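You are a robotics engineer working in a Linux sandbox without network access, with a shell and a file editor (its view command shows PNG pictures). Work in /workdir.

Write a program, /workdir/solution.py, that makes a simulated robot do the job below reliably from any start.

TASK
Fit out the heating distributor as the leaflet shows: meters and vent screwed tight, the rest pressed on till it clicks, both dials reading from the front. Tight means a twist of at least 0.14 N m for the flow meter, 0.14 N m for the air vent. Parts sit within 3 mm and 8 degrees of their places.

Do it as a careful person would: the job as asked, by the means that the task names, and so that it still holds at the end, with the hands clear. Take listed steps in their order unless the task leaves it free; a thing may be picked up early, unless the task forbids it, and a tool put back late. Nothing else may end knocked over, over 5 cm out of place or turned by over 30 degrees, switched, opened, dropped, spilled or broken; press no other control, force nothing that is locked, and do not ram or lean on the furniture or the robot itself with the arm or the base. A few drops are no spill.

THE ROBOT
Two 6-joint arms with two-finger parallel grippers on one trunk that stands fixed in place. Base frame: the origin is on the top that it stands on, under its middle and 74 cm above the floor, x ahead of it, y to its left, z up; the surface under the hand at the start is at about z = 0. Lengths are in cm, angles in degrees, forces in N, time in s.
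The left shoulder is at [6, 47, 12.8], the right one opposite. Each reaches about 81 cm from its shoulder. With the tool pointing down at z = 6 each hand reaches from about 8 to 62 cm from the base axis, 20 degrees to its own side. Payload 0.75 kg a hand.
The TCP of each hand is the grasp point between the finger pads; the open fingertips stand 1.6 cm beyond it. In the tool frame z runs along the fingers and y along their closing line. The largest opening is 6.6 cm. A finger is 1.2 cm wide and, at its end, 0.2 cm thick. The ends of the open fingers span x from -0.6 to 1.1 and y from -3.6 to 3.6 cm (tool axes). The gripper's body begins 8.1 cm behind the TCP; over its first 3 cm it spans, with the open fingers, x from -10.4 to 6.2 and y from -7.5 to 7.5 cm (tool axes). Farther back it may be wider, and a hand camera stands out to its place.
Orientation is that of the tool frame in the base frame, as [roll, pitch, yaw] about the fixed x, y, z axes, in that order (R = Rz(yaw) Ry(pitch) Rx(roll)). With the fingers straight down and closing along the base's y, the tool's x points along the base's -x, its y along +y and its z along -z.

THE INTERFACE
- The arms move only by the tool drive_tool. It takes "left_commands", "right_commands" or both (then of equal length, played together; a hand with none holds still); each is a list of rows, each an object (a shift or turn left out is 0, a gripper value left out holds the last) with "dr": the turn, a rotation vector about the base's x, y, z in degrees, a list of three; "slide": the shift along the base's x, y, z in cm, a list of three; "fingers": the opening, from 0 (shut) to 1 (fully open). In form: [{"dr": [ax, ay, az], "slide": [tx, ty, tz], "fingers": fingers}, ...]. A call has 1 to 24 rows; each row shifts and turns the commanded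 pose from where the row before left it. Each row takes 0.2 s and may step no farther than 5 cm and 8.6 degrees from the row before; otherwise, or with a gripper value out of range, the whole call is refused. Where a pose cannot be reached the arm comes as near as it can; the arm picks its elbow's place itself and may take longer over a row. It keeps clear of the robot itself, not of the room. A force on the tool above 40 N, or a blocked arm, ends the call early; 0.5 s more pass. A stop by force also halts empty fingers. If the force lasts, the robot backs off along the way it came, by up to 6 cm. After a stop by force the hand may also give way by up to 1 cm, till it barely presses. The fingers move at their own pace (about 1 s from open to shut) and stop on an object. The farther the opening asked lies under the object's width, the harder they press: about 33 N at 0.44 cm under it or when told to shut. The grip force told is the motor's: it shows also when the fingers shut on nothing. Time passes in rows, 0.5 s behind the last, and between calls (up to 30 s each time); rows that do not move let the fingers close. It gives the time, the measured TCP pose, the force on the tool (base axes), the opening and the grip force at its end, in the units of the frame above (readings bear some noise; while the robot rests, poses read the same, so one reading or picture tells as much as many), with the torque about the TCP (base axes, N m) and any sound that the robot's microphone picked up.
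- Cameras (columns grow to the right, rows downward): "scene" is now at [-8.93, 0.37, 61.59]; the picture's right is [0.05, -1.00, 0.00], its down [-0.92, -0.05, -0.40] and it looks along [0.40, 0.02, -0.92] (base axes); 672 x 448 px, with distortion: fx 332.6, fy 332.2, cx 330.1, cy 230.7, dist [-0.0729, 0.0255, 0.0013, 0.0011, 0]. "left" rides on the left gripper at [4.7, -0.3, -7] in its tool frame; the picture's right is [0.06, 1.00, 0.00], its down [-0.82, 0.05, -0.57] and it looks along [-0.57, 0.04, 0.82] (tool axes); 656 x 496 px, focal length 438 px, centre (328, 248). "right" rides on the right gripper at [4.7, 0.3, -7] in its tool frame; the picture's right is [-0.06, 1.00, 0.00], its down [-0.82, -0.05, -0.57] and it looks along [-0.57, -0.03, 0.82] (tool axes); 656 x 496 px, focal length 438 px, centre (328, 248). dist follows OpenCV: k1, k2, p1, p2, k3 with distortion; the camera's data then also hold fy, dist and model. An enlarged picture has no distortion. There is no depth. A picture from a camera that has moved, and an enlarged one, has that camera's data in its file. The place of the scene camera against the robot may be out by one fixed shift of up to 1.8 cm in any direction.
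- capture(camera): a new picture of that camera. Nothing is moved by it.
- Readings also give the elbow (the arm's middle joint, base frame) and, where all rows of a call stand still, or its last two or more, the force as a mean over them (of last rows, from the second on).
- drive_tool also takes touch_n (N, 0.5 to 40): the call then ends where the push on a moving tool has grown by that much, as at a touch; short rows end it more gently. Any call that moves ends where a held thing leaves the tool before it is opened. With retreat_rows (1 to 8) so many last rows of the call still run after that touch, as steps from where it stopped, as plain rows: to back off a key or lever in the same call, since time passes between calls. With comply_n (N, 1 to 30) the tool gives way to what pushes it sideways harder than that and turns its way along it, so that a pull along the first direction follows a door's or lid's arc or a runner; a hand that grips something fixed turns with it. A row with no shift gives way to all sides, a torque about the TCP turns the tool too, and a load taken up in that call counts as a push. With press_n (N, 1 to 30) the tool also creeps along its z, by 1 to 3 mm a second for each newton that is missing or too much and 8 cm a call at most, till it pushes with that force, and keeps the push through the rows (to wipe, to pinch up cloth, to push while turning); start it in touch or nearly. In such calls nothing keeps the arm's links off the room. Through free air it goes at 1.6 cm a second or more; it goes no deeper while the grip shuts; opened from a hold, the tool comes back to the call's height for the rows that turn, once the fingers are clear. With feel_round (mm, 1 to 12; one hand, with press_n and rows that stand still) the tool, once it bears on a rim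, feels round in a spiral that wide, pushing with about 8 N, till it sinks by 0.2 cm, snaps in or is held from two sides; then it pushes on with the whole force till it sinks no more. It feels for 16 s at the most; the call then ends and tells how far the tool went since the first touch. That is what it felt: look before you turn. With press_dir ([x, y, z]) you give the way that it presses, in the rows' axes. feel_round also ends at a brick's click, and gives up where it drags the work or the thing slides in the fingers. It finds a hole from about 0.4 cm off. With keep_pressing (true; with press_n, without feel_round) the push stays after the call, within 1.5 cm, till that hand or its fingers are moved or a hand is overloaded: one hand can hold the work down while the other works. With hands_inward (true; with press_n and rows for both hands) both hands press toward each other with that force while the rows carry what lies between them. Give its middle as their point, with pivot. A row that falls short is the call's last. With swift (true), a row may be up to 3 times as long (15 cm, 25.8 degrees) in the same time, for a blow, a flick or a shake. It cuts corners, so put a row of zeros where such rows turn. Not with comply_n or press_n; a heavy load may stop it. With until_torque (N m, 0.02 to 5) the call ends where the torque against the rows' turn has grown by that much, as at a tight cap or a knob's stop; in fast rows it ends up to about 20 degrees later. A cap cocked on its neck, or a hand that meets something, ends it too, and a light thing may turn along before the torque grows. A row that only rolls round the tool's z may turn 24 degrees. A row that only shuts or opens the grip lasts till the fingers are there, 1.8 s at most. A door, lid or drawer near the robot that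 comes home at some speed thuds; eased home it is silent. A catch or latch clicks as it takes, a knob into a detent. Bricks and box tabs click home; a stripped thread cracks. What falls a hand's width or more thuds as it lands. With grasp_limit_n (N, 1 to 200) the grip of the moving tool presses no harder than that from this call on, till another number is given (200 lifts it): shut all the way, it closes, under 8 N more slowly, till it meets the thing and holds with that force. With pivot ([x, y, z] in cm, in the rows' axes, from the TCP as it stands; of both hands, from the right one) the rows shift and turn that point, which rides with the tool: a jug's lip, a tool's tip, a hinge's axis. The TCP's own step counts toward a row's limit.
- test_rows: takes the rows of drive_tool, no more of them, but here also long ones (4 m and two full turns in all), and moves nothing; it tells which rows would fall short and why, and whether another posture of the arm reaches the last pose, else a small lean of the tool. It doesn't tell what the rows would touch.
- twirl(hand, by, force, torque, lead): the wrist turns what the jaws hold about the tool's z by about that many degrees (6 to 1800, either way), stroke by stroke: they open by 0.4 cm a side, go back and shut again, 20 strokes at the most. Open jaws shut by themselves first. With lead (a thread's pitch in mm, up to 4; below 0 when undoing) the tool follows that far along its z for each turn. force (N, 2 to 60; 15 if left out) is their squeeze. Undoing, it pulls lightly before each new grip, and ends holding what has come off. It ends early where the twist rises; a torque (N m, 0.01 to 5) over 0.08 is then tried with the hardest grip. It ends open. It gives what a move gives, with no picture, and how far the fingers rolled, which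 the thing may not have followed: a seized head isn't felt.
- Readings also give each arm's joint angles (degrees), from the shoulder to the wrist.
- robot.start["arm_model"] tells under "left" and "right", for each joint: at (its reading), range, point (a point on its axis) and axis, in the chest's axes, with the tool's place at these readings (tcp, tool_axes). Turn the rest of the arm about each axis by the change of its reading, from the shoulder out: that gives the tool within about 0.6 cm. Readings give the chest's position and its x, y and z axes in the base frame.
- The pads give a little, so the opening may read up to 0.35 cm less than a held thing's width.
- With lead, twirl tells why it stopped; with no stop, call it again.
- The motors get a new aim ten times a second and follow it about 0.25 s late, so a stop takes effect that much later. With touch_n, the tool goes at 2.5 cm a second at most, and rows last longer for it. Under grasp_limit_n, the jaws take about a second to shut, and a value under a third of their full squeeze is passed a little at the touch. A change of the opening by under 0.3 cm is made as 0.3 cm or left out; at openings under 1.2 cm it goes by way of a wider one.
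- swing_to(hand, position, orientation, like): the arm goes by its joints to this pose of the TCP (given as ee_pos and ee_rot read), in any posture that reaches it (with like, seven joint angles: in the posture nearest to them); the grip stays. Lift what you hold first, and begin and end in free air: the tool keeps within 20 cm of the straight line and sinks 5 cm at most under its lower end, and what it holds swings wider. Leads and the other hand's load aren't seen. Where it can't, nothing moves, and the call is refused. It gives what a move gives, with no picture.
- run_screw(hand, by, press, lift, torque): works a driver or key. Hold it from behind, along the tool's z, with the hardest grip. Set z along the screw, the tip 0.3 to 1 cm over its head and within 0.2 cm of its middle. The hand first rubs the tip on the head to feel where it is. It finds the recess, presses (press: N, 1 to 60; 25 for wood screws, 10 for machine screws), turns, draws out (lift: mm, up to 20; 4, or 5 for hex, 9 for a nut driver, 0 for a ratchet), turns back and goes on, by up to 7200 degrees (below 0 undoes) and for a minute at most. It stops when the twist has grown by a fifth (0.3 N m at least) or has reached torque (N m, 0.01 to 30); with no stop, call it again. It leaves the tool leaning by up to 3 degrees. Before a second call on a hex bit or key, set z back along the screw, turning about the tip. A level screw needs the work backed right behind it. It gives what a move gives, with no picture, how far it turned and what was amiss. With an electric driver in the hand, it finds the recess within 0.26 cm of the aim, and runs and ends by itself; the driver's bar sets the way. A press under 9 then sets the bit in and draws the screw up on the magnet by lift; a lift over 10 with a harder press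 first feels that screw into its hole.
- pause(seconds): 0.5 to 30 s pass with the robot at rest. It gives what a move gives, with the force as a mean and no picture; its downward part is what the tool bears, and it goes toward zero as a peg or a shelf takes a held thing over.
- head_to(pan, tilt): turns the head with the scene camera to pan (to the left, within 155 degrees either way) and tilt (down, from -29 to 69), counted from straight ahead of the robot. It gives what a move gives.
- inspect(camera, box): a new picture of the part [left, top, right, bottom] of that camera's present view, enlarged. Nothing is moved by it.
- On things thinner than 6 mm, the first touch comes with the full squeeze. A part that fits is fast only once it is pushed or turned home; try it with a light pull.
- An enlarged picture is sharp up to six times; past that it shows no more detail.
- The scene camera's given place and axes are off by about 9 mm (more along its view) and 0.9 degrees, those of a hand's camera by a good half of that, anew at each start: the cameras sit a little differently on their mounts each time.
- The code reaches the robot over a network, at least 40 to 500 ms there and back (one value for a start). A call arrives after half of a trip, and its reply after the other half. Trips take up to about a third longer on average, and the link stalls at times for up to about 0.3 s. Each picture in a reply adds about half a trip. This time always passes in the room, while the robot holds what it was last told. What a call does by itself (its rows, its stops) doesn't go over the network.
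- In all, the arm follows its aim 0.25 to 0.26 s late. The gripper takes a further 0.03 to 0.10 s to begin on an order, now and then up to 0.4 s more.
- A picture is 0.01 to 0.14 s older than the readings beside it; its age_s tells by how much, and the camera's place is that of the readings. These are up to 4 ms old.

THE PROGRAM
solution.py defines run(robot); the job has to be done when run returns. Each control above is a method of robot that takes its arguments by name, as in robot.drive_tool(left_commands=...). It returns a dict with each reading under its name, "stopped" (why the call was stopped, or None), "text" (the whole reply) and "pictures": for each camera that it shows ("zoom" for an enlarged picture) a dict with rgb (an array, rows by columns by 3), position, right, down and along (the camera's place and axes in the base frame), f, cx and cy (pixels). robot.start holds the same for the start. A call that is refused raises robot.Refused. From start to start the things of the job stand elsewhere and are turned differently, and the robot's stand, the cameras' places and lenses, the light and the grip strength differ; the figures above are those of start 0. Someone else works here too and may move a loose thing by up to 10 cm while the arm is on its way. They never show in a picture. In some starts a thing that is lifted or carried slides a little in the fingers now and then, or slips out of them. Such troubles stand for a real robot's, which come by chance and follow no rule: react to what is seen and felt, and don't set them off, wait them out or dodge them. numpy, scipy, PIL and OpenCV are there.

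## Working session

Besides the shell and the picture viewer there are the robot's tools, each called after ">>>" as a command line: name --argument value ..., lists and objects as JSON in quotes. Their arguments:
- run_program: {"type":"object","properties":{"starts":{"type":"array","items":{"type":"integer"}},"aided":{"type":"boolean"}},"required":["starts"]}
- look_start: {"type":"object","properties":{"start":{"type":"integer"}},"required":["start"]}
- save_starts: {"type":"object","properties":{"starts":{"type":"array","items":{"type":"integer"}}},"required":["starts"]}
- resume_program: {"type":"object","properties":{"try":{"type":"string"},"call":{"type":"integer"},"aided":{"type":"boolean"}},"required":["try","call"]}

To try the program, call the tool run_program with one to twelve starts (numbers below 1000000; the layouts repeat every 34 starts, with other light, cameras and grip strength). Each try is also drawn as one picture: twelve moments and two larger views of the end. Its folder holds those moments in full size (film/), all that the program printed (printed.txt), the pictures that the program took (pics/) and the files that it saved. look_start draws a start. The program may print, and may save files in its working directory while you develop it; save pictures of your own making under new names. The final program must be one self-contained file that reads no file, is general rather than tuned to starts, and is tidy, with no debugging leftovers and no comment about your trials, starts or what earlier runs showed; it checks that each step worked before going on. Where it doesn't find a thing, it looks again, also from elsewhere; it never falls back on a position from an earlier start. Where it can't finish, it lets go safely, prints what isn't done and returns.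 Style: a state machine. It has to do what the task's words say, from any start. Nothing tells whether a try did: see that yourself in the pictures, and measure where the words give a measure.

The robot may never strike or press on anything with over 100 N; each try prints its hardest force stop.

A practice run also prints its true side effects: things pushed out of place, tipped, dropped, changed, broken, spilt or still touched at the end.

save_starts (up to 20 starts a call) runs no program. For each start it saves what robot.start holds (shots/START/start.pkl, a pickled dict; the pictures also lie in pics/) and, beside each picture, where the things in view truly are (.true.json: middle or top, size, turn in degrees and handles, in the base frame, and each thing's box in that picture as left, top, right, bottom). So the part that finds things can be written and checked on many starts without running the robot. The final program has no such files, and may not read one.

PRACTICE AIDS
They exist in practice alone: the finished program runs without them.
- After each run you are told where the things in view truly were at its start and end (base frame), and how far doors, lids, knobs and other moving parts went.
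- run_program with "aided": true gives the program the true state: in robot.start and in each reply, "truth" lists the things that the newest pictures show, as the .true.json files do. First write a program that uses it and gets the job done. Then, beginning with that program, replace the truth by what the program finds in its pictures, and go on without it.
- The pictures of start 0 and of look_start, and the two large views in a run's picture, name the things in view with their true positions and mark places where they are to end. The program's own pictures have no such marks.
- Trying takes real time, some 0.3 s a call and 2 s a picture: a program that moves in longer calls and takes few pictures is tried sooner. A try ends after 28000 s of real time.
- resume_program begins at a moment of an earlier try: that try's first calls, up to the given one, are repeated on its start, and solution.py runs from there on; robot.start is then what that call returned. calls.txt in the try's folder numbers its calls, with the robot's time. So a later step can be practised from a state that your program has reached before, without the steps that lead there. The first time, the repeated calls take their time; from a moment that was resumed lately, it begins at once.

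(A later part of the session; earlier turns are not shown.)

>>> run_program --starts '[17,18,19,20,21,22,23,24,25,26,27,28]'

```text
start 17: the program ran to its end; ended at 2406 s after 1714 calls; force stops 19, the hardest at 66 N; side effects: mf head1 on the floor; picture: runs/035_start17/film.png
truly, at the start (base frame, cm): heating distributor middle [31.5, 5.6, 5.5], turned -90.0 degrees; flow meter middle [42.0, 43.5, 4.8], turned -90.0 degrees; flow meter middle [42.0, 37.9, 4.8], turned -90.0 degrees; flow meter middle [42.0, 32.3, 4.8], turned -90.0 degrees; flow meter middle [42.0, 26.7, 4.8], turned -90.0 degrees; air vent middle [42.0, -32.2, 5.2], turned -90.0 degrees; lock collar middle [37.0, 28.7, 1.9], turned 22.0 degrees; lock collar middle [31.6, 28.7, 1.9], turned 7.0 degrees; lock collar middle [48.0, 40.7, 1.5], turned -74.0 degrees; lock collar middle [26.5, 27.5, 1.9], turned 21.0 degrees; adaptor ring middle [37.2, 40.7, 1.8], turned -61.0 degrees; adaptor ring middle [29.2, 35.5, 1.8], turned 42.0 degrees; adaptor ring middle [13.6, 33.5, 0.6], turned 38.0 degrees; adaptor ring middle [18.3, 45.6, 1.8], turned -135.0 degrees; actuator head middle [45.7, 3.1, 3.2], turned -84.0 degrees; actuator head middle [58.2, -23.0, 2.0], turned 175.0 degrees
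truly, at the end (base frame, cm): heating distributor middle [28.8, 6.1, 5.5], turned -87.0 degrees; flow meter middle [32.6, 2.5, 11.2], turned -168.0 degrees; flow meter middle [33.0, -3.0, 11.2], turned -131.0 degrees; flow meter middle [32.0, 13.5, 11.2], turned -136.0 degrees; flow meter middle [32.3, 8.0, 11.2], turned -96.0 degrees; air vent middle [33.3, -8.4, 10.8], turned -58.0 degrees; lock collar middle [32.6, 2.5, 9.7], turned -169.0 degrees; lock collar middle [33.0, -3.0, 9.7], turned -83.0 degrees; lock collar middle [44.3, 43.2, 1.6], turned -88.0 degrees; lock collar middle [32.3, 8.0, 9.7], turned 4.0 degrees; adaptor ring middle [11.8, 33.3, 0.6], turned 39.0 degrees; adaptor ring middle [13.4, 45.2, 1.8], turned -131.0 degrees; actuator head middle [44.0, 4.5, 3.2], turned 10.0 degrees; actuator head middle [25.5, 2.1, 10.8], turned -104.0 degrees; actuator head middle [25.8, -3.4, 10.8], turned 153.0 degrees; red thermometer middle [31.7, 19.2, 9.5], turned -86.0 degrees
rs' way
pick: the adaptor ring isn't where it was
pick: something is in the fingers' way
pick: stopped in row 1 (left hand): the force on the tool passed its limit at 58 N (the readings are from after the stop); the commanded pose is now the measured one
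pick: stopped in row 1 (left hand): the force on the tool passed its limit at 49 N (the readings are from after the stop); the commanded pose is now the measured one
pick: something is in the fingers' way
pick: the adaptor ring isn't where it was
pick: something is in the fingers' way
pick: stopped in row 1 (left hand): the force on the tool passed its limit at 61 N (the readings are from after the stop); the commanded pose is now the measured one
pick: something is in the fingers' way
pick: something is in the fingers' way
pick: stopped in row 1 (left hand): the force on the tool passed its limit at 61 N (the readings are from after the stop); the commanded pose is now the measured one
pick: something is in the fingers' way
pick: the adaptor ring isn't where it was
pick: stopped in row 1 (left hand): the force on the tool passed its limit at 56 N (the readings are from after the stop); the commanded pose is now the measured one
pick: something is in the fingers' way
pick: something is in the fingers' way
pick: the adaptor ring isn't where it was
pick: stopped in row 1 (left hand): the force on the tool passed its limit at 58 N (the readings are from after the stop); the commanded pose is now the measured one
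pick: something is in the fingers' way
pick: something is in the fingers' way
pick: something is in the fingers' way
pick: stopped in row 1 (left hand): the force on the tool passed its limit at 55 N (the readings are from after the stop); the commanded pose is now the measured one
pick: stopped in row 1 (left hand): the force on the tool passed its limit at 49 N (the readings are from after the stop); the commanded pose is now the measured one
pick: the adaptor ring isn't where it was
pick: something is in the fingers' way
pick: something is in the fingers' way
pick: the adaptor ring isn't where it was
pick: stopped in row 1 (left hand): the force on the tool passed its limit at 66 N (the readings are from after the stop); the commanded pose is now the measured one
pick: something is in the fingers' way
pick: stopped in row 2 (right hand): the held thing left the tool; the commanded pose is now the measured one
Not done: lock collar 1, adaptor ring 1, adaptor ring 2, actuator head 1, actuator head 2

start 18: the program ran to its end; ended at 1678 s after 1022 calls; force stops 1, the hardest at 40 N; side effects: none; picture: runs/035_start18/film.png
truly, at the start (base frame, cm): heating distributor middle [31.5, -4.4, 5.5], turned -90.0 degrees; flow meter middle [42.0, 33.5, 4.8], turned -90.0 degrees; flow meter middle [42.0, 27.9, 4.8], turned -90.0 degrees; flow meter middle [42.0, 22.3, 4.8], turned -90.0 degrees; flow meter middle [43.4, 5.3, 2.4], turned -83.0 degrees; air vent middle [42.0, -42.2, 5.2], turned -90.0 degrees; lock collar middle [47.0, 29.8, 1.9], turned 0.0 degrees; lock collar middle [36.2, 28.3, 1.9], turned 10.0 degrees; lock collar middle [37.2, 34.5, 1.9], turned 167.0 degrees; lock collar middle [36.8, 18.0, 1.9], turned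 141.0 degrees; adaptor ring middle [48.3, 21.4, 1.2], turned 71.0 degrees; adaptor ring middle [30.6, 31.7, 1.8], turned 86.0 degrees; adaptor ring middle [18.0, 33.6, 1.8], turned 106.0 degrees; adaptor ring middle [8.0, 28.6, 0.6], turned 125.0 degrees; actuator head middle [46.3, -20.2, 3.2], turned 162.0 degrees; actuator head middle [37.0, -40.9, 3.2], turned 76.0 degrees
truly, at the end (base frame, cm): heating distributor middle [31.4, -4.5, 5.5], turned -90.0 degrees; flow meter middle [35.0, -2.8, 11.2], turned -142.0 degrees; flow meter middle [35.0, -13.8, 11.2], turned -8.0 degrees; flow meter middle [35.0, -8.3, 11.2], turned 59.0 degrees; flow meter middle [35.1, 2.7, 11.2], turned -115.0 degrees; air vent middle [35.0, -19.2, 10.8], turned -61.0 degrees; lock collar middle [35.0, -2.8, 9.7], turned 85.0 degrees; lock collar middle [35.0, -13.8, 9.7], turned -69.0 degrees; lock collar middle [35.0, -8.3, 9.7], turned 107.0 degrees; lock collar middle [35.1, 2.7, 9.7], turned 136.0 degrees; actuator head middle [27.9, 2.7, 10.8], turned -140.0 degrees; actuator head middle [27.8, -2.8, 10.8], turned 71.0 degrees; actuator head middle [27.8, -8.3, 10.8], turned -100.0 degrees; actuator head middle [27.8, -13.8, 10.8], turned 179.0 degrees; red thermometer middle [35.1, 8.4, 9.5], turned -91.0 degrees; blue thermometer middle [27.9, 8.4, 9.5], turned -91.0 degrees
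The distributor is fitted out.

start 19: the program ran to its end; ended at 1490 s after 956 calls; force stops 0; side effects: none; picture: runs/035_start19/film.png
truly, at the start (base frame, cm): heating distributor middle [32.2, -5.0, 5.5], turned -90.0 degrees; flow meter middle [42.9, 32.8, 4.8], turned -90.0 degrees; flow meter middle [42.8, 27.2, 4.8], turned -90.0 degrees; flow meter middle [42.8, 21.6, 4.8], turned -90.0 degrees; flow meter middle [42.3, 10.7, 2.4], turned 121.0 degrees; air vent middle [42.5, -42.9, 5.2], turned -90.0 degrees; lock collar middle [35.0, 19.1, 1.9], turned 25.0 degrees; lock collar middle [37.4, 32.8, 1.9], turned 115.0 degrees; lock collar middle [47.9, 24.2, 1.9], turned 54.0 degrees; lock collar middle [48.7, 31.3, 1.6], turned -101.0 degrees; adaptor ring middle [29.9, 22.8, 1.8], turned 1.0 degrees; adaptor ring middle [28.9, 31.0, 1.8], turned -176.0 degrees; adaptor ring middle [1.8, 18.6, 0.6], turned -119.0 degrees; adaptor ring middle [22.7, 18.5, 1.8], turned 93.0 degrees; actuator head middle [45.7, -3.6, 3.2], turned 146.0 degrees; actuator head middle [33.2, -38.7, 3.2], turned 113.0 degrees
truly, at the end (base frame, cm): heating distributor middle [32.2, -5.0, 5.5], turned -90.0 degrees; flow meter middle [35.8, 2.2, 11.2], turned -127.0 degrees; flow meter middle [35.8, -3.3, 11.2], turned 141.0 degrees; flow meter middle [35.7, -8.8, 11.2], turned -136.0 degrees; flow meter middle [35.7, -14.3, 11.2], turned 149.0 degrees; air vent middle [35.7, -19.7, 10.8], turned -52.0 degrees; lock collar middle [35.7, -14.3, 9.7], turned -40.0 degrees; lock collar middle [35.8, -3.3, 9.7], turned -119.0 degrees; lock collar middle [35.7, -8.8, 9.7], turned -23.0 degrees; lock collar middle [35.8, 2.2, 9.7],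 turned -167.0 degrees; actuator head middle [28.6, 2.2, 10.8], turned -130.0 degrees; actuator head middle [28.6, -3.3, 10.8], turned -139.0 degrees; actuator head middle [28.5, -8.8, 10.8], turned -157.0 degrees; actuator head middle [28.5, -14.3, 10.8], turned -159.0 degrees; red thermometer middle [35.8, 7.9, 9.5], turned -90.0 degrees; blue thermometer middle [28.6, 7.9, 9.5], turned -90.0 degrees
The distributor is fitted out.

start 20: the program ran to its end; ended at 1533 s after 1017 calls; force stops 1, the hardest at 40 N; side effects: none; picture: runs/035_start20/film.png
truly, at the start (base frame, cm): heating distributor middle [34.8, -2.8, 5.5], turned -96.0 degrees; flow meter middle [42.0, 33.5, 4.8], turned -90.0 degrees; flow meter middle [42.0, 27.9, 4.8], turned -90.0 degrees; flow meter middle [42.0, 22.3, 4.8], turned -90.0 degrees; flow meter middle [42.0, 16.7, 4.8], turned -90.0 degrees; lock collar middle [35.5, 19.8, 1.9], turned -149.0 degrees; lock collar middle [46.4, 33.8, 1.9], turned -171.0 degrees; lock collar middle [32.0, 32.3, 1.9], turned 111.0 degrees; lock collar middle [47.8, 19.4, 1.6], turned -42.0 degrees; adaptor ring middle [30.1, 24.8, 1.8], turned 4.0 degrees; adaptor ring middle [42.4, 39.7, 0.6], turned -127.0 degrees; adaptor ring middle [13.4, 25.5, 0.6], turned 66.0 degrees; adaptor ring middle [19.7, 33.9, 1.8], turned 152.0 degrees; actuator head middle [38.0, -25.0, 3.2], turned -40.0 degrees; actuator head middle [26.1, -28.0, 3.2], turned -140.0 degrees; actuator head middle [18.3, -28.9, 3.2], turned 81.0 degrees
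truly, at the end (base frame, cm): heating distributor middle [34.7, -2.8, 5.5], turned -96.0 degrees; flow meter middle [37.9, -7.0, 11.2], turned -134.0 degrees; flow meter middle [38.5, -1.5, 11.2], turned -120.0 degrees; flow meter middle [39.0, 4.0, 11.2], turned -132.0 degrees; flow meter middle [37.4, -12.4, 11.2], turned 13.0 degrees; air vent middle [36.9, -17.8, 10.8], turned -130.0 degrees; lock collar middle [38.5, -1.5, 9.7], turned -59.0 degrees; lock collar middle [37.4, -12.4, 9.7], turned 87.0 degrees; lock collar middle [37.9, -7.0, 9.7], turned 39.0 degrees; lock collar middle [39.0, 4.0, 9.7], turned -61.0 degrees; actuator head middle [31.9, 4.7, 10.8], turned -161.0 degrees; actuator head middle [31.3, -0.8, 10.8], turned -116.0 degrees; actuator head middle [30.8, -6.3, 10.8], turned -108.0 degrees; actuator head middle [30.2, -11.7, 10.8], turned -173.0 degrees; red thermometer middle [39.6, 9.6, 9.5], turned -96.0 degrees; blue thermometer middle [32.5, 10.4, 9.5], turned -95.0 degrees
pick: the adaptor ring isn't where it was
The distributor is fitted out.

start 21: the program ran to its end; ended at 1404 s after 930 calls; force stops 1, the hardest at 40 N; side effects: none; picture: runs/035_start21/film.png
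truly, at the start (base frame, cm): heating distributor middle [29.4, 1.7, 5.5], turned 82.0 degrees; flow meter middle [44.5, 46.1, 1.2], turned -120.0 degrees; flow meter middle [42.1, 32.6, 4.8], turned -92.0 degrees; flow meter middle [41.9, 27.0, 4.8], turned -92.0 degrees; flow meter middle [41.8, 21.4, 4.8], turned -92.0 degrees; air vent middle [40.0, -37.5, 5.2], turned -92.0 degrees; lock collar middle [29.2, 30.8, 1.9], turned -118.0 degrees; lock collar middle [36.2, 25.2, 1.9], turned -147.0 degrees; lock collar middle [47.2, 37.5, 1.9], turned 63.0 degrees; lock collar middle [28.5, 23.6, 1.9], turned -92.0 degrees; adaptor ring middle [27.2, 40.6, 1.8], turned 12.0 degrees; adaptor ring middle [46.6, 31.8, 1.8], turned -91.0 degrees; adaptor ring middle [11.2, 25.5, 0.6], turned 81.0 degrees; adaptor ring middle [18.3, 25.1, 1.8], turned 124.0 degrees; actuator head middle [43.4, -10.3, 3.2], turned 133.0 degrees; actuator head middle [32.2, -39.4, 3.2], turned -70.0 degrees
truly, at the end (base frame, cm): heating distributor middle [29.4, 1.8, 5.5], turned 82.0 degrees; flow meter middle [27.1, 11.5, 11.2], turned -43.0 degrees; flow meter middle [24.8, -4.9, 11.2], turned -144.0 degrees; flow meter middle [25.6, 0.6, 11.2], turned 26.0 degrees; flow meter middle [26.3, 6.0, 11.2], turned -126.0 degrees; air vent middle [27.8, 16.8, 10.8], turned -7.0 degrees; lock collar middle [26.3, 6.0, 9.7], turned -155.0 degrees; lock collar middle [27.1, 11.5, 9.7], turned -169.0 degrees; lock collar middle [25.6, 0.6, 9.7], turned 4.0 degrees; lock collar middle [24.8, -4.9, 9.7], turned 51.0 degrees; adaptor ring middle [32.7, -0.4, 8.6], turned 86.0 degrees; actuator head middle [32.0, -5.8, 10.8], turned -36.0 degrees; actuator head middle [32.7, -0.4, 10.8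], turned 170.0 degrees; actuator head middle [33.5, 5.1, 10.8], turned 129.0 degrees; actuator head middle [34.2, 10.5, 10.8], turned 127.0 degrees; red thermometer middle [24.1, -10.5, 9.5], turned 82.0 degrees
pick: the actuator head isn't where it was
The distributor is fitted out.

start 22: the program ran to its end; ended at 1805 s after 1157 calls; force stops 1, the hardest at 40 N; side effects: none; picture: runs/035_start22/film.png
truly, at the start (base frame, cm): heating distributor middle [31.5, -4.4, 5.5], turned -90.0 degrees; flow meter middle [42.2, 40.0, 1.2], turned 71.0 degrees; flow meter middle [42.0, 27.9, 4.8], turned -90.0 degrees; flow meter middle [42.0, 22.3, 4.8], turned -90.0 degrees; flow meter middle [42.9, 11.3, 2.4], turned 161.0 degrees; air vent middle [42.0, -42.2, 5.2], turned -90.0 degrees; lock collar middle [48.3, 25.4, 1.4], turned 171.0 degrees; lock collar middle [35.3, 25.3, 1.9], turned -90.0 degrees; lock collar middle [32.5, 33.9, 1.9], turned 3.0 degrees; lock collar middle [48.4, 32.4, 1.4], turned 62.0 degrees; adaptor ring middle [28.7, 25.3, 1.8], turned -90.0 degrees; adaptor ring middle [30.8, 40.2, 0.6], turned 137.0 degrees; adaptor ring middle [10.2, 19.8, 0.6], turned 65.0 degrees; adaptor ring middle [23.0, 33.3, 1.8], turned 85.0 degrees; actuator head middle [44.6, -18.0, 3.2], turned 173.0 degrees; actuator head middle [35.4, -40.9, 3.2], turned -60.0 degrees
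truly, at the end (base frame, cm): heating distributor middle [31.5, -4.4, 5.5], turned -90.0 degrees; flow meter middle [35.1, 2.8, 11.2], turned -47.0 degrees; flow meter middle [35.1, -2.7, 11.2], turned -132.0 degrees; flow meter middle [35.1, -8.2, 11.2], turned -149.0 degrees; flow meter middle [35.1, -13.7, 11.2], turned 159.0 degrees; air vent middle [35.1, -19.1, 10.8], turned -53.0 degrees; lock collar middle [35.1, 2.8, 9.7], turned 106.0 degrees; lock collar middle [35.1, -8.2, 9.7], turned -149.0 degrees; lock collar middle [35.1, -13.7, 9.7], turned -57.0 degrees; lock collar middle [35.1, -2.7, 9.7], turned 49.0 degrees; actuator head middle [27.9, 2.8, 10.8], turned -134.0 degrees; actuator head middle [27.9, -2.7, 10.8], turned -151.0 degrees; actuator head middle [27.9, -8.2, 10.8], turned -102.0 degrees; actuator head middle [27.9, -13.7, 10.8], turned -162.0 degrees; red thermometer middle [35.1, 8.5, 9.5], turned -89.0 degrees; blue thermometer middle [27.9, 8.5, 9.5], turned -91.0 degrees
pick: the flow meter isn't where it was
pick: something is in the fingers' way
pick: something is in the fingers' way
pick: something is in the fingers' way
pick: something is in the fingers' way
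pick: something is in the fingers' way
pick: something is in the fingers' way
pick: something is in the fingers' way
pick: something is in the fingers' way
pick: something is in the fingers' way
pick: something is in the fingers' way
The distributor is fitted out.

start 23: the program ran to its end; ended at 1519 s after 1075 calls; force stops 1, the hardest at 40 N; side effects: none; picture: runs/035_start23/film.png
truly, at the start (base frame, cm): heating distributor middle [34.5, -3.6, 5.5], turned 179.0 degrees; flow meter middle [42.0, 33.5, 4.8], turned -90.0 degrees; flow meter middle [42.0, 27.9, 4.8], turned -90.0 degrees; flow meter middle [42.0, 22.3, 4.8], turned -90.0 degrees; flow meter middle [41.8, 9.5, 2.4], turned -155.0 degrees; air vent middle [42.0, -42.2, 5.2], turned -90.0 degrees; lock collar middle [27.3, 18.2, 1.9], turned -149.0 degrees; lock collar middle [35.3, 25.3, 1.9], turned -90.0 degrees; lock collar middle [48.0, 23.9, 1.5], turned -37.0 degrees; lock collar middle [47.9, 30.8, 1.6], turned -55.0 degrees; adaptor ring middle [28.7, 25.3, 1.8], turned -90.0 degrees; adaptor ring middle [28.7, 32.1, 1.8], turned -90.0 degrees; adaptor ring middle [12.3, 28.1, 0.6], turned 165.0 degrees; adaptor ring middle [23.1, 33.0, 1.8], turned 98.0 degrees; actuator head middle [39.1, -23.5, 3.2], turned -121.0 degrees; actuator head middle [36.1, -40.1, 3.2], turned 106.0 degrees
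truly, at the end (base frame, cm): heating distributor middle [34.5, -3.6, 5.5], turned 179.0 degrees; flow meter middle [30.7, -7.2, 11.2], turned 158.0 degrees; flow meter middle [36.2, -7.2, 11.2], turned -133.0 degrees; flow meter middle [41.7, -7.3, 11.2], turned -152.0 degrees; flow meter middle [25.2, -7.1, 11.2], turned 54.0 degrees; air vent middle [19.8, -7.1, 10.8], turned 166.0 degrees; lock collar middle [25.2, -7.1, 9.7], turned 177.0 degrees; lock collar middle [30.7, -7.2, 9.7], turned -135.0 degrees; lock collar middle [41.7, -7.3, 9.7], turned -114.0 degrees; lock collar middle [36.2, -7.2, 9.7], turned -129.0 degrees; actuator head middle [41.7, -0.1, 10.8], turned -2.0 degrees; actuator head middle [36.2, 0.0, 10.8], turned -27.0 degrees; actuator head middle [30.7, 0.0, 10.8], turned 147.0 degrees; actuator head middle [25.2, 0.1, 10.8], turned 163.0 degrees; red thermometer middle [47.3, -7.4, 9.5], turned 179.0 degrees; blue thermometer middle [13.5, 9.7, 1.3], turned -126.0 degrees
Not done: blue dial 1

start 24: the program ran to its end; ended at 1707 s after 1063 calls; force stops 2, the hardest at 40 N; side effects: none; picture: runs/035_start24/film.png
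truly, at the start (base frame, cm): heating distributor middle [36.7, -5.2, 5.5], turned -105.0 degrees; flow meter middle [41.6, 39.5, 2.0], turned 61.0 degrees; flow meter middle [42.0, 27.9, 4.8], turned -90.0 degrees; flow meter middle [42.0, 22.3, 4.8], turned -90.0 degrees; flow meter middle [42.0, 16.7, 4.8], turned -90.0 degrees; air vent middle [42.0, -42.2, 5.2], turned -90.0 degrees; lock collar middle [29.7, 31.5, 1.9], turned 100.0 degrees; lock collar middle [46.6, 27.8, 1.9], turned 4.0 degrees; lock collar middle [36.9, 28.5, 1.9], turned -121.0 degrees; lock collar middle [28.7, 18.5, 1.9], turned -90.0 degrees; adaptor ring middle [28.7, 25.3, 1.8], turned -90.0 degrees; adaptor ring middle [48.7, 42.0, 0.6], turned 121.0 degrees; adaptor ring middle [4.5, 21.1, 0.6], turned 60.0 degrees; adaptor ring middle [13.1, 18.3, 0.6], turned 158.0 degrees; actuator head middle [34.0, -27.5, 3.8], turned -90.0 degrees; actuator head middle [28.0, -42.4, 3.2], turned 133.0 degrees
truly, at the end (base frame, cm): heating distributor middle [36.6, -5.3, 5.5], turned -105.0 degrees; flow meter middle [39.1, -9.9, 11.2], turned -4.0 degrees; flow meter middle [40.5, -4.5, 11.2], turned -143.0 degrees; flow meter middle [37.7, -15.2, 11.2], turned 144.0 degrees; flow meter middle [41.9, 0.8, 11.2], turned -107.0 degrees; air vent middle [36.4, -20.4, 10.8], turned -67.0 degrees; lock collar middle [37.7, -15.2, 9.7], turned 27.0 degrees; lock collar middle [40.5, -4.5, 9.7], turned 126.0 degrees; lock collar middle [39.1, -9.9, 9.7], turned 159.0 degrees; lock collar middle [41.9, 0.8, 9.7], turned -105.0 degrees; actuator head middle [35.0, 2.6, 10.8], turned -79.0 degrees; actuator head middle [33.6, -2.7, 10.8], turned -152.0 degrees; actuator head middle [32.2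, -8.0, 10.8], turned -120.0 degrees; actuator head middle [30.8, -13.3, 10.8], turned 149.0 degrees; red thermometer middle [43.4, 6.3, 9.5], turned -106.0 degrees; blue thermometer middle [36.4, 8.1, 9.5], turned -105.0 degrees
The distributor is fitted out.

start 25: the program ran to its end; ended at 1810 s after 1038 calls; force stops 0; side effects: none; picture: runs/035_start25/film.png
truly, at the start (base frame, cm): heating distributor middle [31.5, -4.4, 5.5], turned -90.0 degrees; flow meter middle [42.0, 33.5, 4.8], turned -90.0 degrees; flow meter middle [42.0, 27.9, 4.8], turned -90.0 degrees; flow meter middle [42.0, 22.3, 4.8], turned -90.0 degrees; flow meter middle [42.0, 16.7, 4.8], turned -90.0 degrees; air vent middle [42.0, -42.2, 5.2], turned -90.0 degrees; lock collar middle [47.8, 20.5, 1.6], turned 49.0 degrees; lock collar middle [35.8, 20.5, 1.9], turned -128.0 degrees; lock collar middle [48.1, 26.9, 1.5], turned 50.0 degrees; lock collar middle [29.0, 22.3, 1.9], turned -134.0 degrees; adaptor ring middle [36.9, 31.2, 1.8], turned 105.0 degrees; adaptor ring middle [28.2, 28.6, 1.8], turned 121.0 degrees; adaptor ring middle [13.5, 23.4, 0.6], turned 116.0 degrees; adaptor ring middle [17.1, 30.7, 1.4], turned -72.0 degrees; actuator head middle [43.7, -8.3, 3.2], turned 125.0 degrees; actuator head middle [31.8, -38.3, 3.2], turned 137.0 degrees
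truly, at the end (base frame, cm): heating distributor middle [31.5, -4.4, 5.5], turned -90.0 degrees; flow meter middle [35.1, -13.7, 11.2], turned -2.0 degrees; flow meter middle [35.1, -8.2, 11.2], turned 159.0 degrees; flow meter middle [35.1, -2.7, 11.2], turned -115.0 degrees; flow meter middle [35.1, 2.8, 11.2], turned 162.0 degrees; air vent middle [35.1, -19.1, 10.8], turned -57.0 degrees; lock collar middle [35.1, 2.8, 9.7], turned -20.0 degrees; lock collar middle [35.1, -13.7, 9.7], turned -133.0 degrees; lock collar middle [35.1, -2.7, 9.7], turned 36.0 degrees; lock collar middle [35.1, -8.2, 9.7], turned -76.0 degrees; actuator head middle [27.9, 2.8, 10.8], turned -103.0 degrees; actuator head middle [27.9, -2.7, 10.8], turned -145.0 degrees; actuator head middle [27.9, -8.2, 10.8], turned -170.0 degrees; actuator head middle [27.9, -13.7, 10.8], turned -148.0 degrees; red thermometer middle [35.1, 8.5, 9.5], turned -90.0 degrees; blue thermometer middle [27.9, 8.5, 9.5], turned -91.0 degrees
pick: the lock collar isn't where it was
pick: something is in the fingers' way
pick: something is in the fingers' way
pick: something is in the fingers' way
pick: something is in the fingers' way
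pick: something is in the fingers' way
The distributor is fitted out.

start 26: the program ran to its end; ended at 1750 s after 1054 calls; force stops 1, the hardest at 40 N; side effects: none; picture: runs/035_start26/film.png
truly, at the start (base frame, cm): heating distributor middle [31.5, -4.4, 5.5], turned -90.0 degrees; flow meter middle [42.0, 33.5, 4.8], turned -90.0 degrees; flow meter middle [42.0, 27.9, 4.8], turned -90.0 degrees; flow meter middle [42.0, 22.3, 4.8], turned -90.0 degrees; flow meter middle [42.0, 16.7, 4.8], turned -90.0 degrees; air vent middle [42.0, -42.2, 5.2], turned -90.0 degrees; lock collar middle [36.8, 31.3, 1.9], turned -96.0 degrees; lock collar middle [46.8, 34.2, 1.9], turned 115.0 degrees; lock collar middle [46.9, 22.3, 1.9], turned -173.0 degrees; lock collar middle [28.7, 18.5, 1.9], turned -90.0 degrees; adaptor ring middle [35.8, 22.7, 1.8], turned -113.0 degrees; adaptor ring middle [28.7, 32.1, 1.8], turned -90.0 degrees; adaptor ring middle [10.2, 25.9, 0.6], turned -124.0 degrees; adaptor ring middle [20.2, 33.0, 1.8], turned 52.0 degrees; actuator head middle [43.1, -21.2, 3.2], turned 80.0 degrees; actuator head middle [51.8, -36.5, 2.6], turned 19.0 degrees
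truly, at the end (base frame, cm): heating distributor middle [31.5, -4.5, 5.5], turned -90.0 degrees; flow meter middle [35.1, -13.8, 11.2], turned -7.0 degrees; flow meter middle [35.1, -8.3, 11.2], turned -126.0 degrees; flow meter middle [35.1, -2.8, 11.2], turned -117.0 degrees; flow meter middle [35.1, 2.7, 11.2], turned -104.0 degrees; air vent middle [35.0, -19.2, 10.8], turned -59.0 degrees; lock collar middle [35.1, -2.8, 9.7], turned 27.0 degrees; lock collar middle [35.1, -8.3, 9.7], turned 52.0 degrees; lock collar middle [35.1, -13.8, 9.7], turned 107.0 degrees; lock collar middle [35.1, 2.7, 9.7], turned -113.0 degrees; actuator head middle [27.9, 2.7, 10.8], turned 148.0 degrees; actuator head middle [27.9, -2.8, 10.8], turned 128.0 degrees; actuator head middle [27.9, -8.3, 10.8], turned -171.0 degrees; actuator head middle [27.9, -13.8, 10.8], turned -158.0 degrees; red thermometer middle [35.1, 8.4, 9.5], turned -90.0 degrees; blue thermometer middle [27.9, 8.5, 9.5], turned -90.0 degrees
pick: the red dial isn't where it was
The distributor is fitted out.

start 27: the program ran to its end; ended at 1821 s after 1000 calls; force stops 2, the hardest at 40 N; side effects: none; picture: runs/035_start27/film.png
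truly, at the start (base frame, cm): heating distributor middle [36.2, 3.8, 5.5], turned -117.0 degrees; flow meter middle [43.6, 50.7, 1.7], turned -4.0 degrees; flow meter middle [42.0, 37.9, 4.8], turned -90.0 degrees; flow meter middle [42.0, 32.3, 4.8], turned -90.0 degrees; flow meter middle [42.0, 26.7, 4.8], turned -90.0 degrees; air vent middle [42.0, -32.2, 5.2], turned -90.0 degrees; lock collar middle [35.3, 28.5, 1.9], turned -90.0 degrees; lock collar middle [35.1, 34.3, 1.9], turned -61.0 degrees; lock collar middle [26.7, 37.3, 1.9], turned -132.0 degrees; lock collar middle [46.5, 35.9, 1.9], turned -92.0 degrees; adaptor ring middle [46.9, 30.9, 1.8], turned 96.0 degrees; adaptor ring middle [29.8, 44.2, 1.8], turned 136.0 degrees; adaptor ring middle [9.7, 28.8, 0.6], turned -142.0 degrees; adaptor ring middle [20.2, 42.5, 1.8], turned -44.0 degrees; actuator head middle [34.0, -17.5, 3.8], turned -90.0 degrees; actuator head middle [32.9, -34.0, 3.2], turned 76.0 degrees
truly, at the end (base frame, cm): heating distributor middle [36.1, 3.8, 5.5], turned -117.0 degrees; flow meter middle [42.6, 8.6, 11.2], turned -162.0 degrees; flow meter middle [37.6, -1.2, 11.2], turned -159.0 degrees; flow meter middle [35.1, -6.1, 11.2], turned 45.0 degrees; flow meter middle [40.1, 3.7, 11.2], turned -108.0 degrees; air vent middle [32.6, -10.9, 10.8], turned -71.0 degrees; lock collar middle [40.1, 3.7, 9.7], turned 47.0 degrees; lock collar middle [37.6, -1.2, 9.7], turned -64.0 degrees; lock collar middle [42.6, 8.6, 9.7], turned -151.0 degrees; lock collar middle [35.1, -6.1, 9.7], turned 178.0 degrees; actuator head middle [36.2, 11.8, 10.8], turned -58.0 degrees; actuator head middle [33.7, 7.0, 10.8], turned -161.0 degrees; actuator head middle [31.2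, 2.1, 10.8], turned -176.0 degrees; actuator head middle [28.7, -2.8, 10.8], turned -141.0 degrees; red thermometer middle [45.3, 13.6, 9.5], turned -118.0 degrees; blue thermometer middle [38.9, 16.9, 9.5], turned -118.0 degrees
The distributor is fitted out.

start 28: the program ran to its end; ended at 1513 s after 1002 calls; force stops 0; side effects: none; picture: runs/035_start28/film.png
truly, at the start (base frame, cm): heating distributor middle [31.5, -4.4, 5.5], turned -90.0 degrees; flow meter middle [42.0, 33.5, 4.8], turned -90.0 degrees; flow meter middle [42.0, 27.9, 4.8], turned -90.0 degrees; flow meter middle [42.0, 22.3, 4.8], turned -90.0 degrees; flow meter middle [42.4, 13.3, 2.4], turned 90.0 degrees; air vent middle [42.0, -42.2, 5.2], turned -90.0 degrees; lock collar middle [35.3, 18.5, 1.9], turned -90.0 degrees; lock collar middle [30.4, 35.5, 1.9], turned -9.0 degrees; lock collar middle [48.0, 31.6, 1.5], turned 85.0 degrees; lock collar middle [28.7, 18.5, 1.9], turned -90.0 degrees; adaptor ring middle [27.0, 29.6, 1.8], turned -144.0 degrees; adaptor ring middle [36.2, 34.4, 1.8], turned 166.0 degrees; adaptor ring middle [8.2, 26.1, 0.6], turned -35.0 degrees; adaptor ring middle [18.0, 31.4, 1.8], turned 117.0 degrees; actuator head middle [46.7, -16.7, 3.2], turned -134.0 degrees; actuator head middle [33.2, -38.4, 3.2], turned 69.0 degrees
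truly, at the end (base frame, cm): heating distributor middle [31.5, -4.4, 5.5], turned -90.0 degrees; flow meter middle [35.1, -2.7, 11.2], turned -132.0 degrees; flow meter middle [35.0, -13.7, 11.2], turned 13.0 degrees; flow meter middle [35.0, -8.2, 11.2], turned -141.0 degrees; flow meter middle [35.1, 2.8, 11.2], turned 129.0 degrees; air vent middle [35.0, -19.1, 10.8], turned -51.0 degrees; lock collar middle [35.0, -8.2, 9.7], turned -151.0 degrees; lock collar middle [35.1, -2.7, 9.7], turned 173.0 degrees; lock collar middle [35.1, 2.8, 9.7], turned 27.0 degrees; lock collar middle [35.0, -13.7, 9.7], turned -151.0 degrees; actuator head middle [27.9, 2.9, 10.8], turned -139.0 degrees; actuator head middle [27.9, -2.6, 10.8], turned -172.0 degrees; actuator head middle [27.8, -8.1, 10.8], turned -102.0 degrees; actuator head middle [27.8, -13.6, 10.8], turned 170.0 degrees; red thermometer middle [35.1, 8.5, 9.5], turned -90.0 degrees; blue thermometer middle [27.9, 8.6, 9.5], turned -90.0 degrees
The distributor is fitted out.
```

```bash
cd /workdir && ls runs | tail -15 && cat runs/035_start17/printed.txt | head -80
```

```text
032_start208
033_start208
034_start208
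035_start17
035_start18
035_start19
035_start20
035_start21
035_start22
035_start23
035_start24
035_start25
035_start26
035_start27
035_start28
pick: the lock collar isn't where it was
approach: no way to take hold of this lock collar
pick: the lock collar isn't where it was
pick: something is in the fingers' way
lost: stopped in row 4 (left hand): the force on the tool passed its limit at 41 N (the readings are from after the stop); the commanded pose is now the measured one
recover: stopped in row 1 (left hand): the force on the tool passed its limit at 40 N (the readings are from after the stop); the commanded pose is now the measured one
pick: stopped in row 3 (left hand): the force on the tool passed its limit at 42 N (the readings are from after the stop); the commanded pose is now the measured one
lost: stopped in row 7 (left hand): the force on the tool passed its limit at 40 N (the readings are from after the stop); the commanded pose is now the measured one
pick: stopped in row 24 (left hand): the force on the tool passed its limit at 56 N (the readings are from after the stop); the commanded pose is now the measured one
approach: no way to take hold of this lock collar
approach: no way to take hold of this lock collar
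pick: something is in the fingers' way
pick: stopped in row 1 (left hand): the force on the tool passed its limit at 57 N (the readings are from after the stop); the commanded pose is now the measured one
pick: stopped in row 1 (left hand): the force on the tool passed its limit at 65 N (the readings are from after the stop); the commanded pose is now the measured one
pick: the adaptor ring isn't where it was
pick: something is in the fingers' way
pick: stopped in row 1 (left hand): the force on the tool passed its limit at 53 N (the readings are from after the stop); the commanded pose is now the measured one
pick: the adaptor ring isn't where it was
pick: something is in the fingers' way
pick: stopped in row 1 (left hand): the force on the tool passed its limit at 57 N (the readings are from after the stop); the commanded pose is now the measured one
pick: something is in the fingers' way
pick: something is in the fingers' way
pick: something is in the fingers' way
pick: something is in the fingers' way
pick: the adaptor ring isn't where it was
pick: something is in the fingers' way
pick: stopped in row 1 (left hand): the force on the tool passed its limit at 58 N (the readings are from after the stop); the commanded pose is now the measured one
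pick: stopped in row 1 (left hand): the force on the tool passed its limit at 49 N (the readings are from after the stop); the commanded pose is now the measured one
pick: something is in the fingers' way
pick: the adaptor ring isn't where it was
pick: something is in the fingers' way
pick: stopped in row 1 (left hand): the force on the tool passed its limit at 61 N (the readings are from after the stop); the commanded pose is now the measured one
pick: something is in the fingers' way
pick: something is in the fingers' way
pick: stopped in row 1 (left hand): the force on the tool passed its limit at 61 N (the readings are from after the stop); the commanded pose is now the measured one
pick: something is in the fingers' way
pick: the adaptor ring isn't where it was
pick: stopped in row 1 (left hand): the force on the tool passed its limit at 56 N (the readings are from after the stop); the commanded pose is now the measured one
pick: something is in the fingers' way
pick: something is in the fingers' way
pick: the adaptor ring isn't where it was
pick: stopped in row 1 (left hand): the force on the tool passed its limit at 58 N (the readings are from after the stop); the commanded pose is now the measured one
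pick: something is in the fingers' way
pick: something is in the fingers' way
pick: something is in the fingers' way
pick: stopped in row 1 (left hand): the force on the tool passed its limit at 55 N (the readings are from after the stop); the commanded pose is now the measured one
pick: stopped in row 1 (left hand): the force on the tool passed its limit at 49 N (the readings are from after the stop); the commanded pose is now the measured one
pick: the adaptor ring isn't where it was
pick: something is in the fingers' way
pick: something is in the fingers' way
pick: the adaptor ring isn't where it was
pick: stopped in row 1 (left hand): the force on the tool passed its limit at 66 N (the readings are from after the stop); the commanded pose is now the measured one
pick: something is in the fingers' way
pick: stopped in row 2 (right hand): the held thing left the tool; the commanded pose is now the measured one
Not done: lock collar 1, adaptor ring 1, adaptor ring 2, actuator head 1, actuator head 2
```

```bash
cd /workdir && wc -l src/*.py
```

```text
   285 src/a_geometry.py
   208 src/b_models.py
   200 src/c_vision.py
   191 src/d_kinematics.py
   141 src/e_arm.py
   275 src/f_finding.py
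   297 src/g_world.py
   297 src/h_planning.py
   595 src/i_job.py
  2489 total
```

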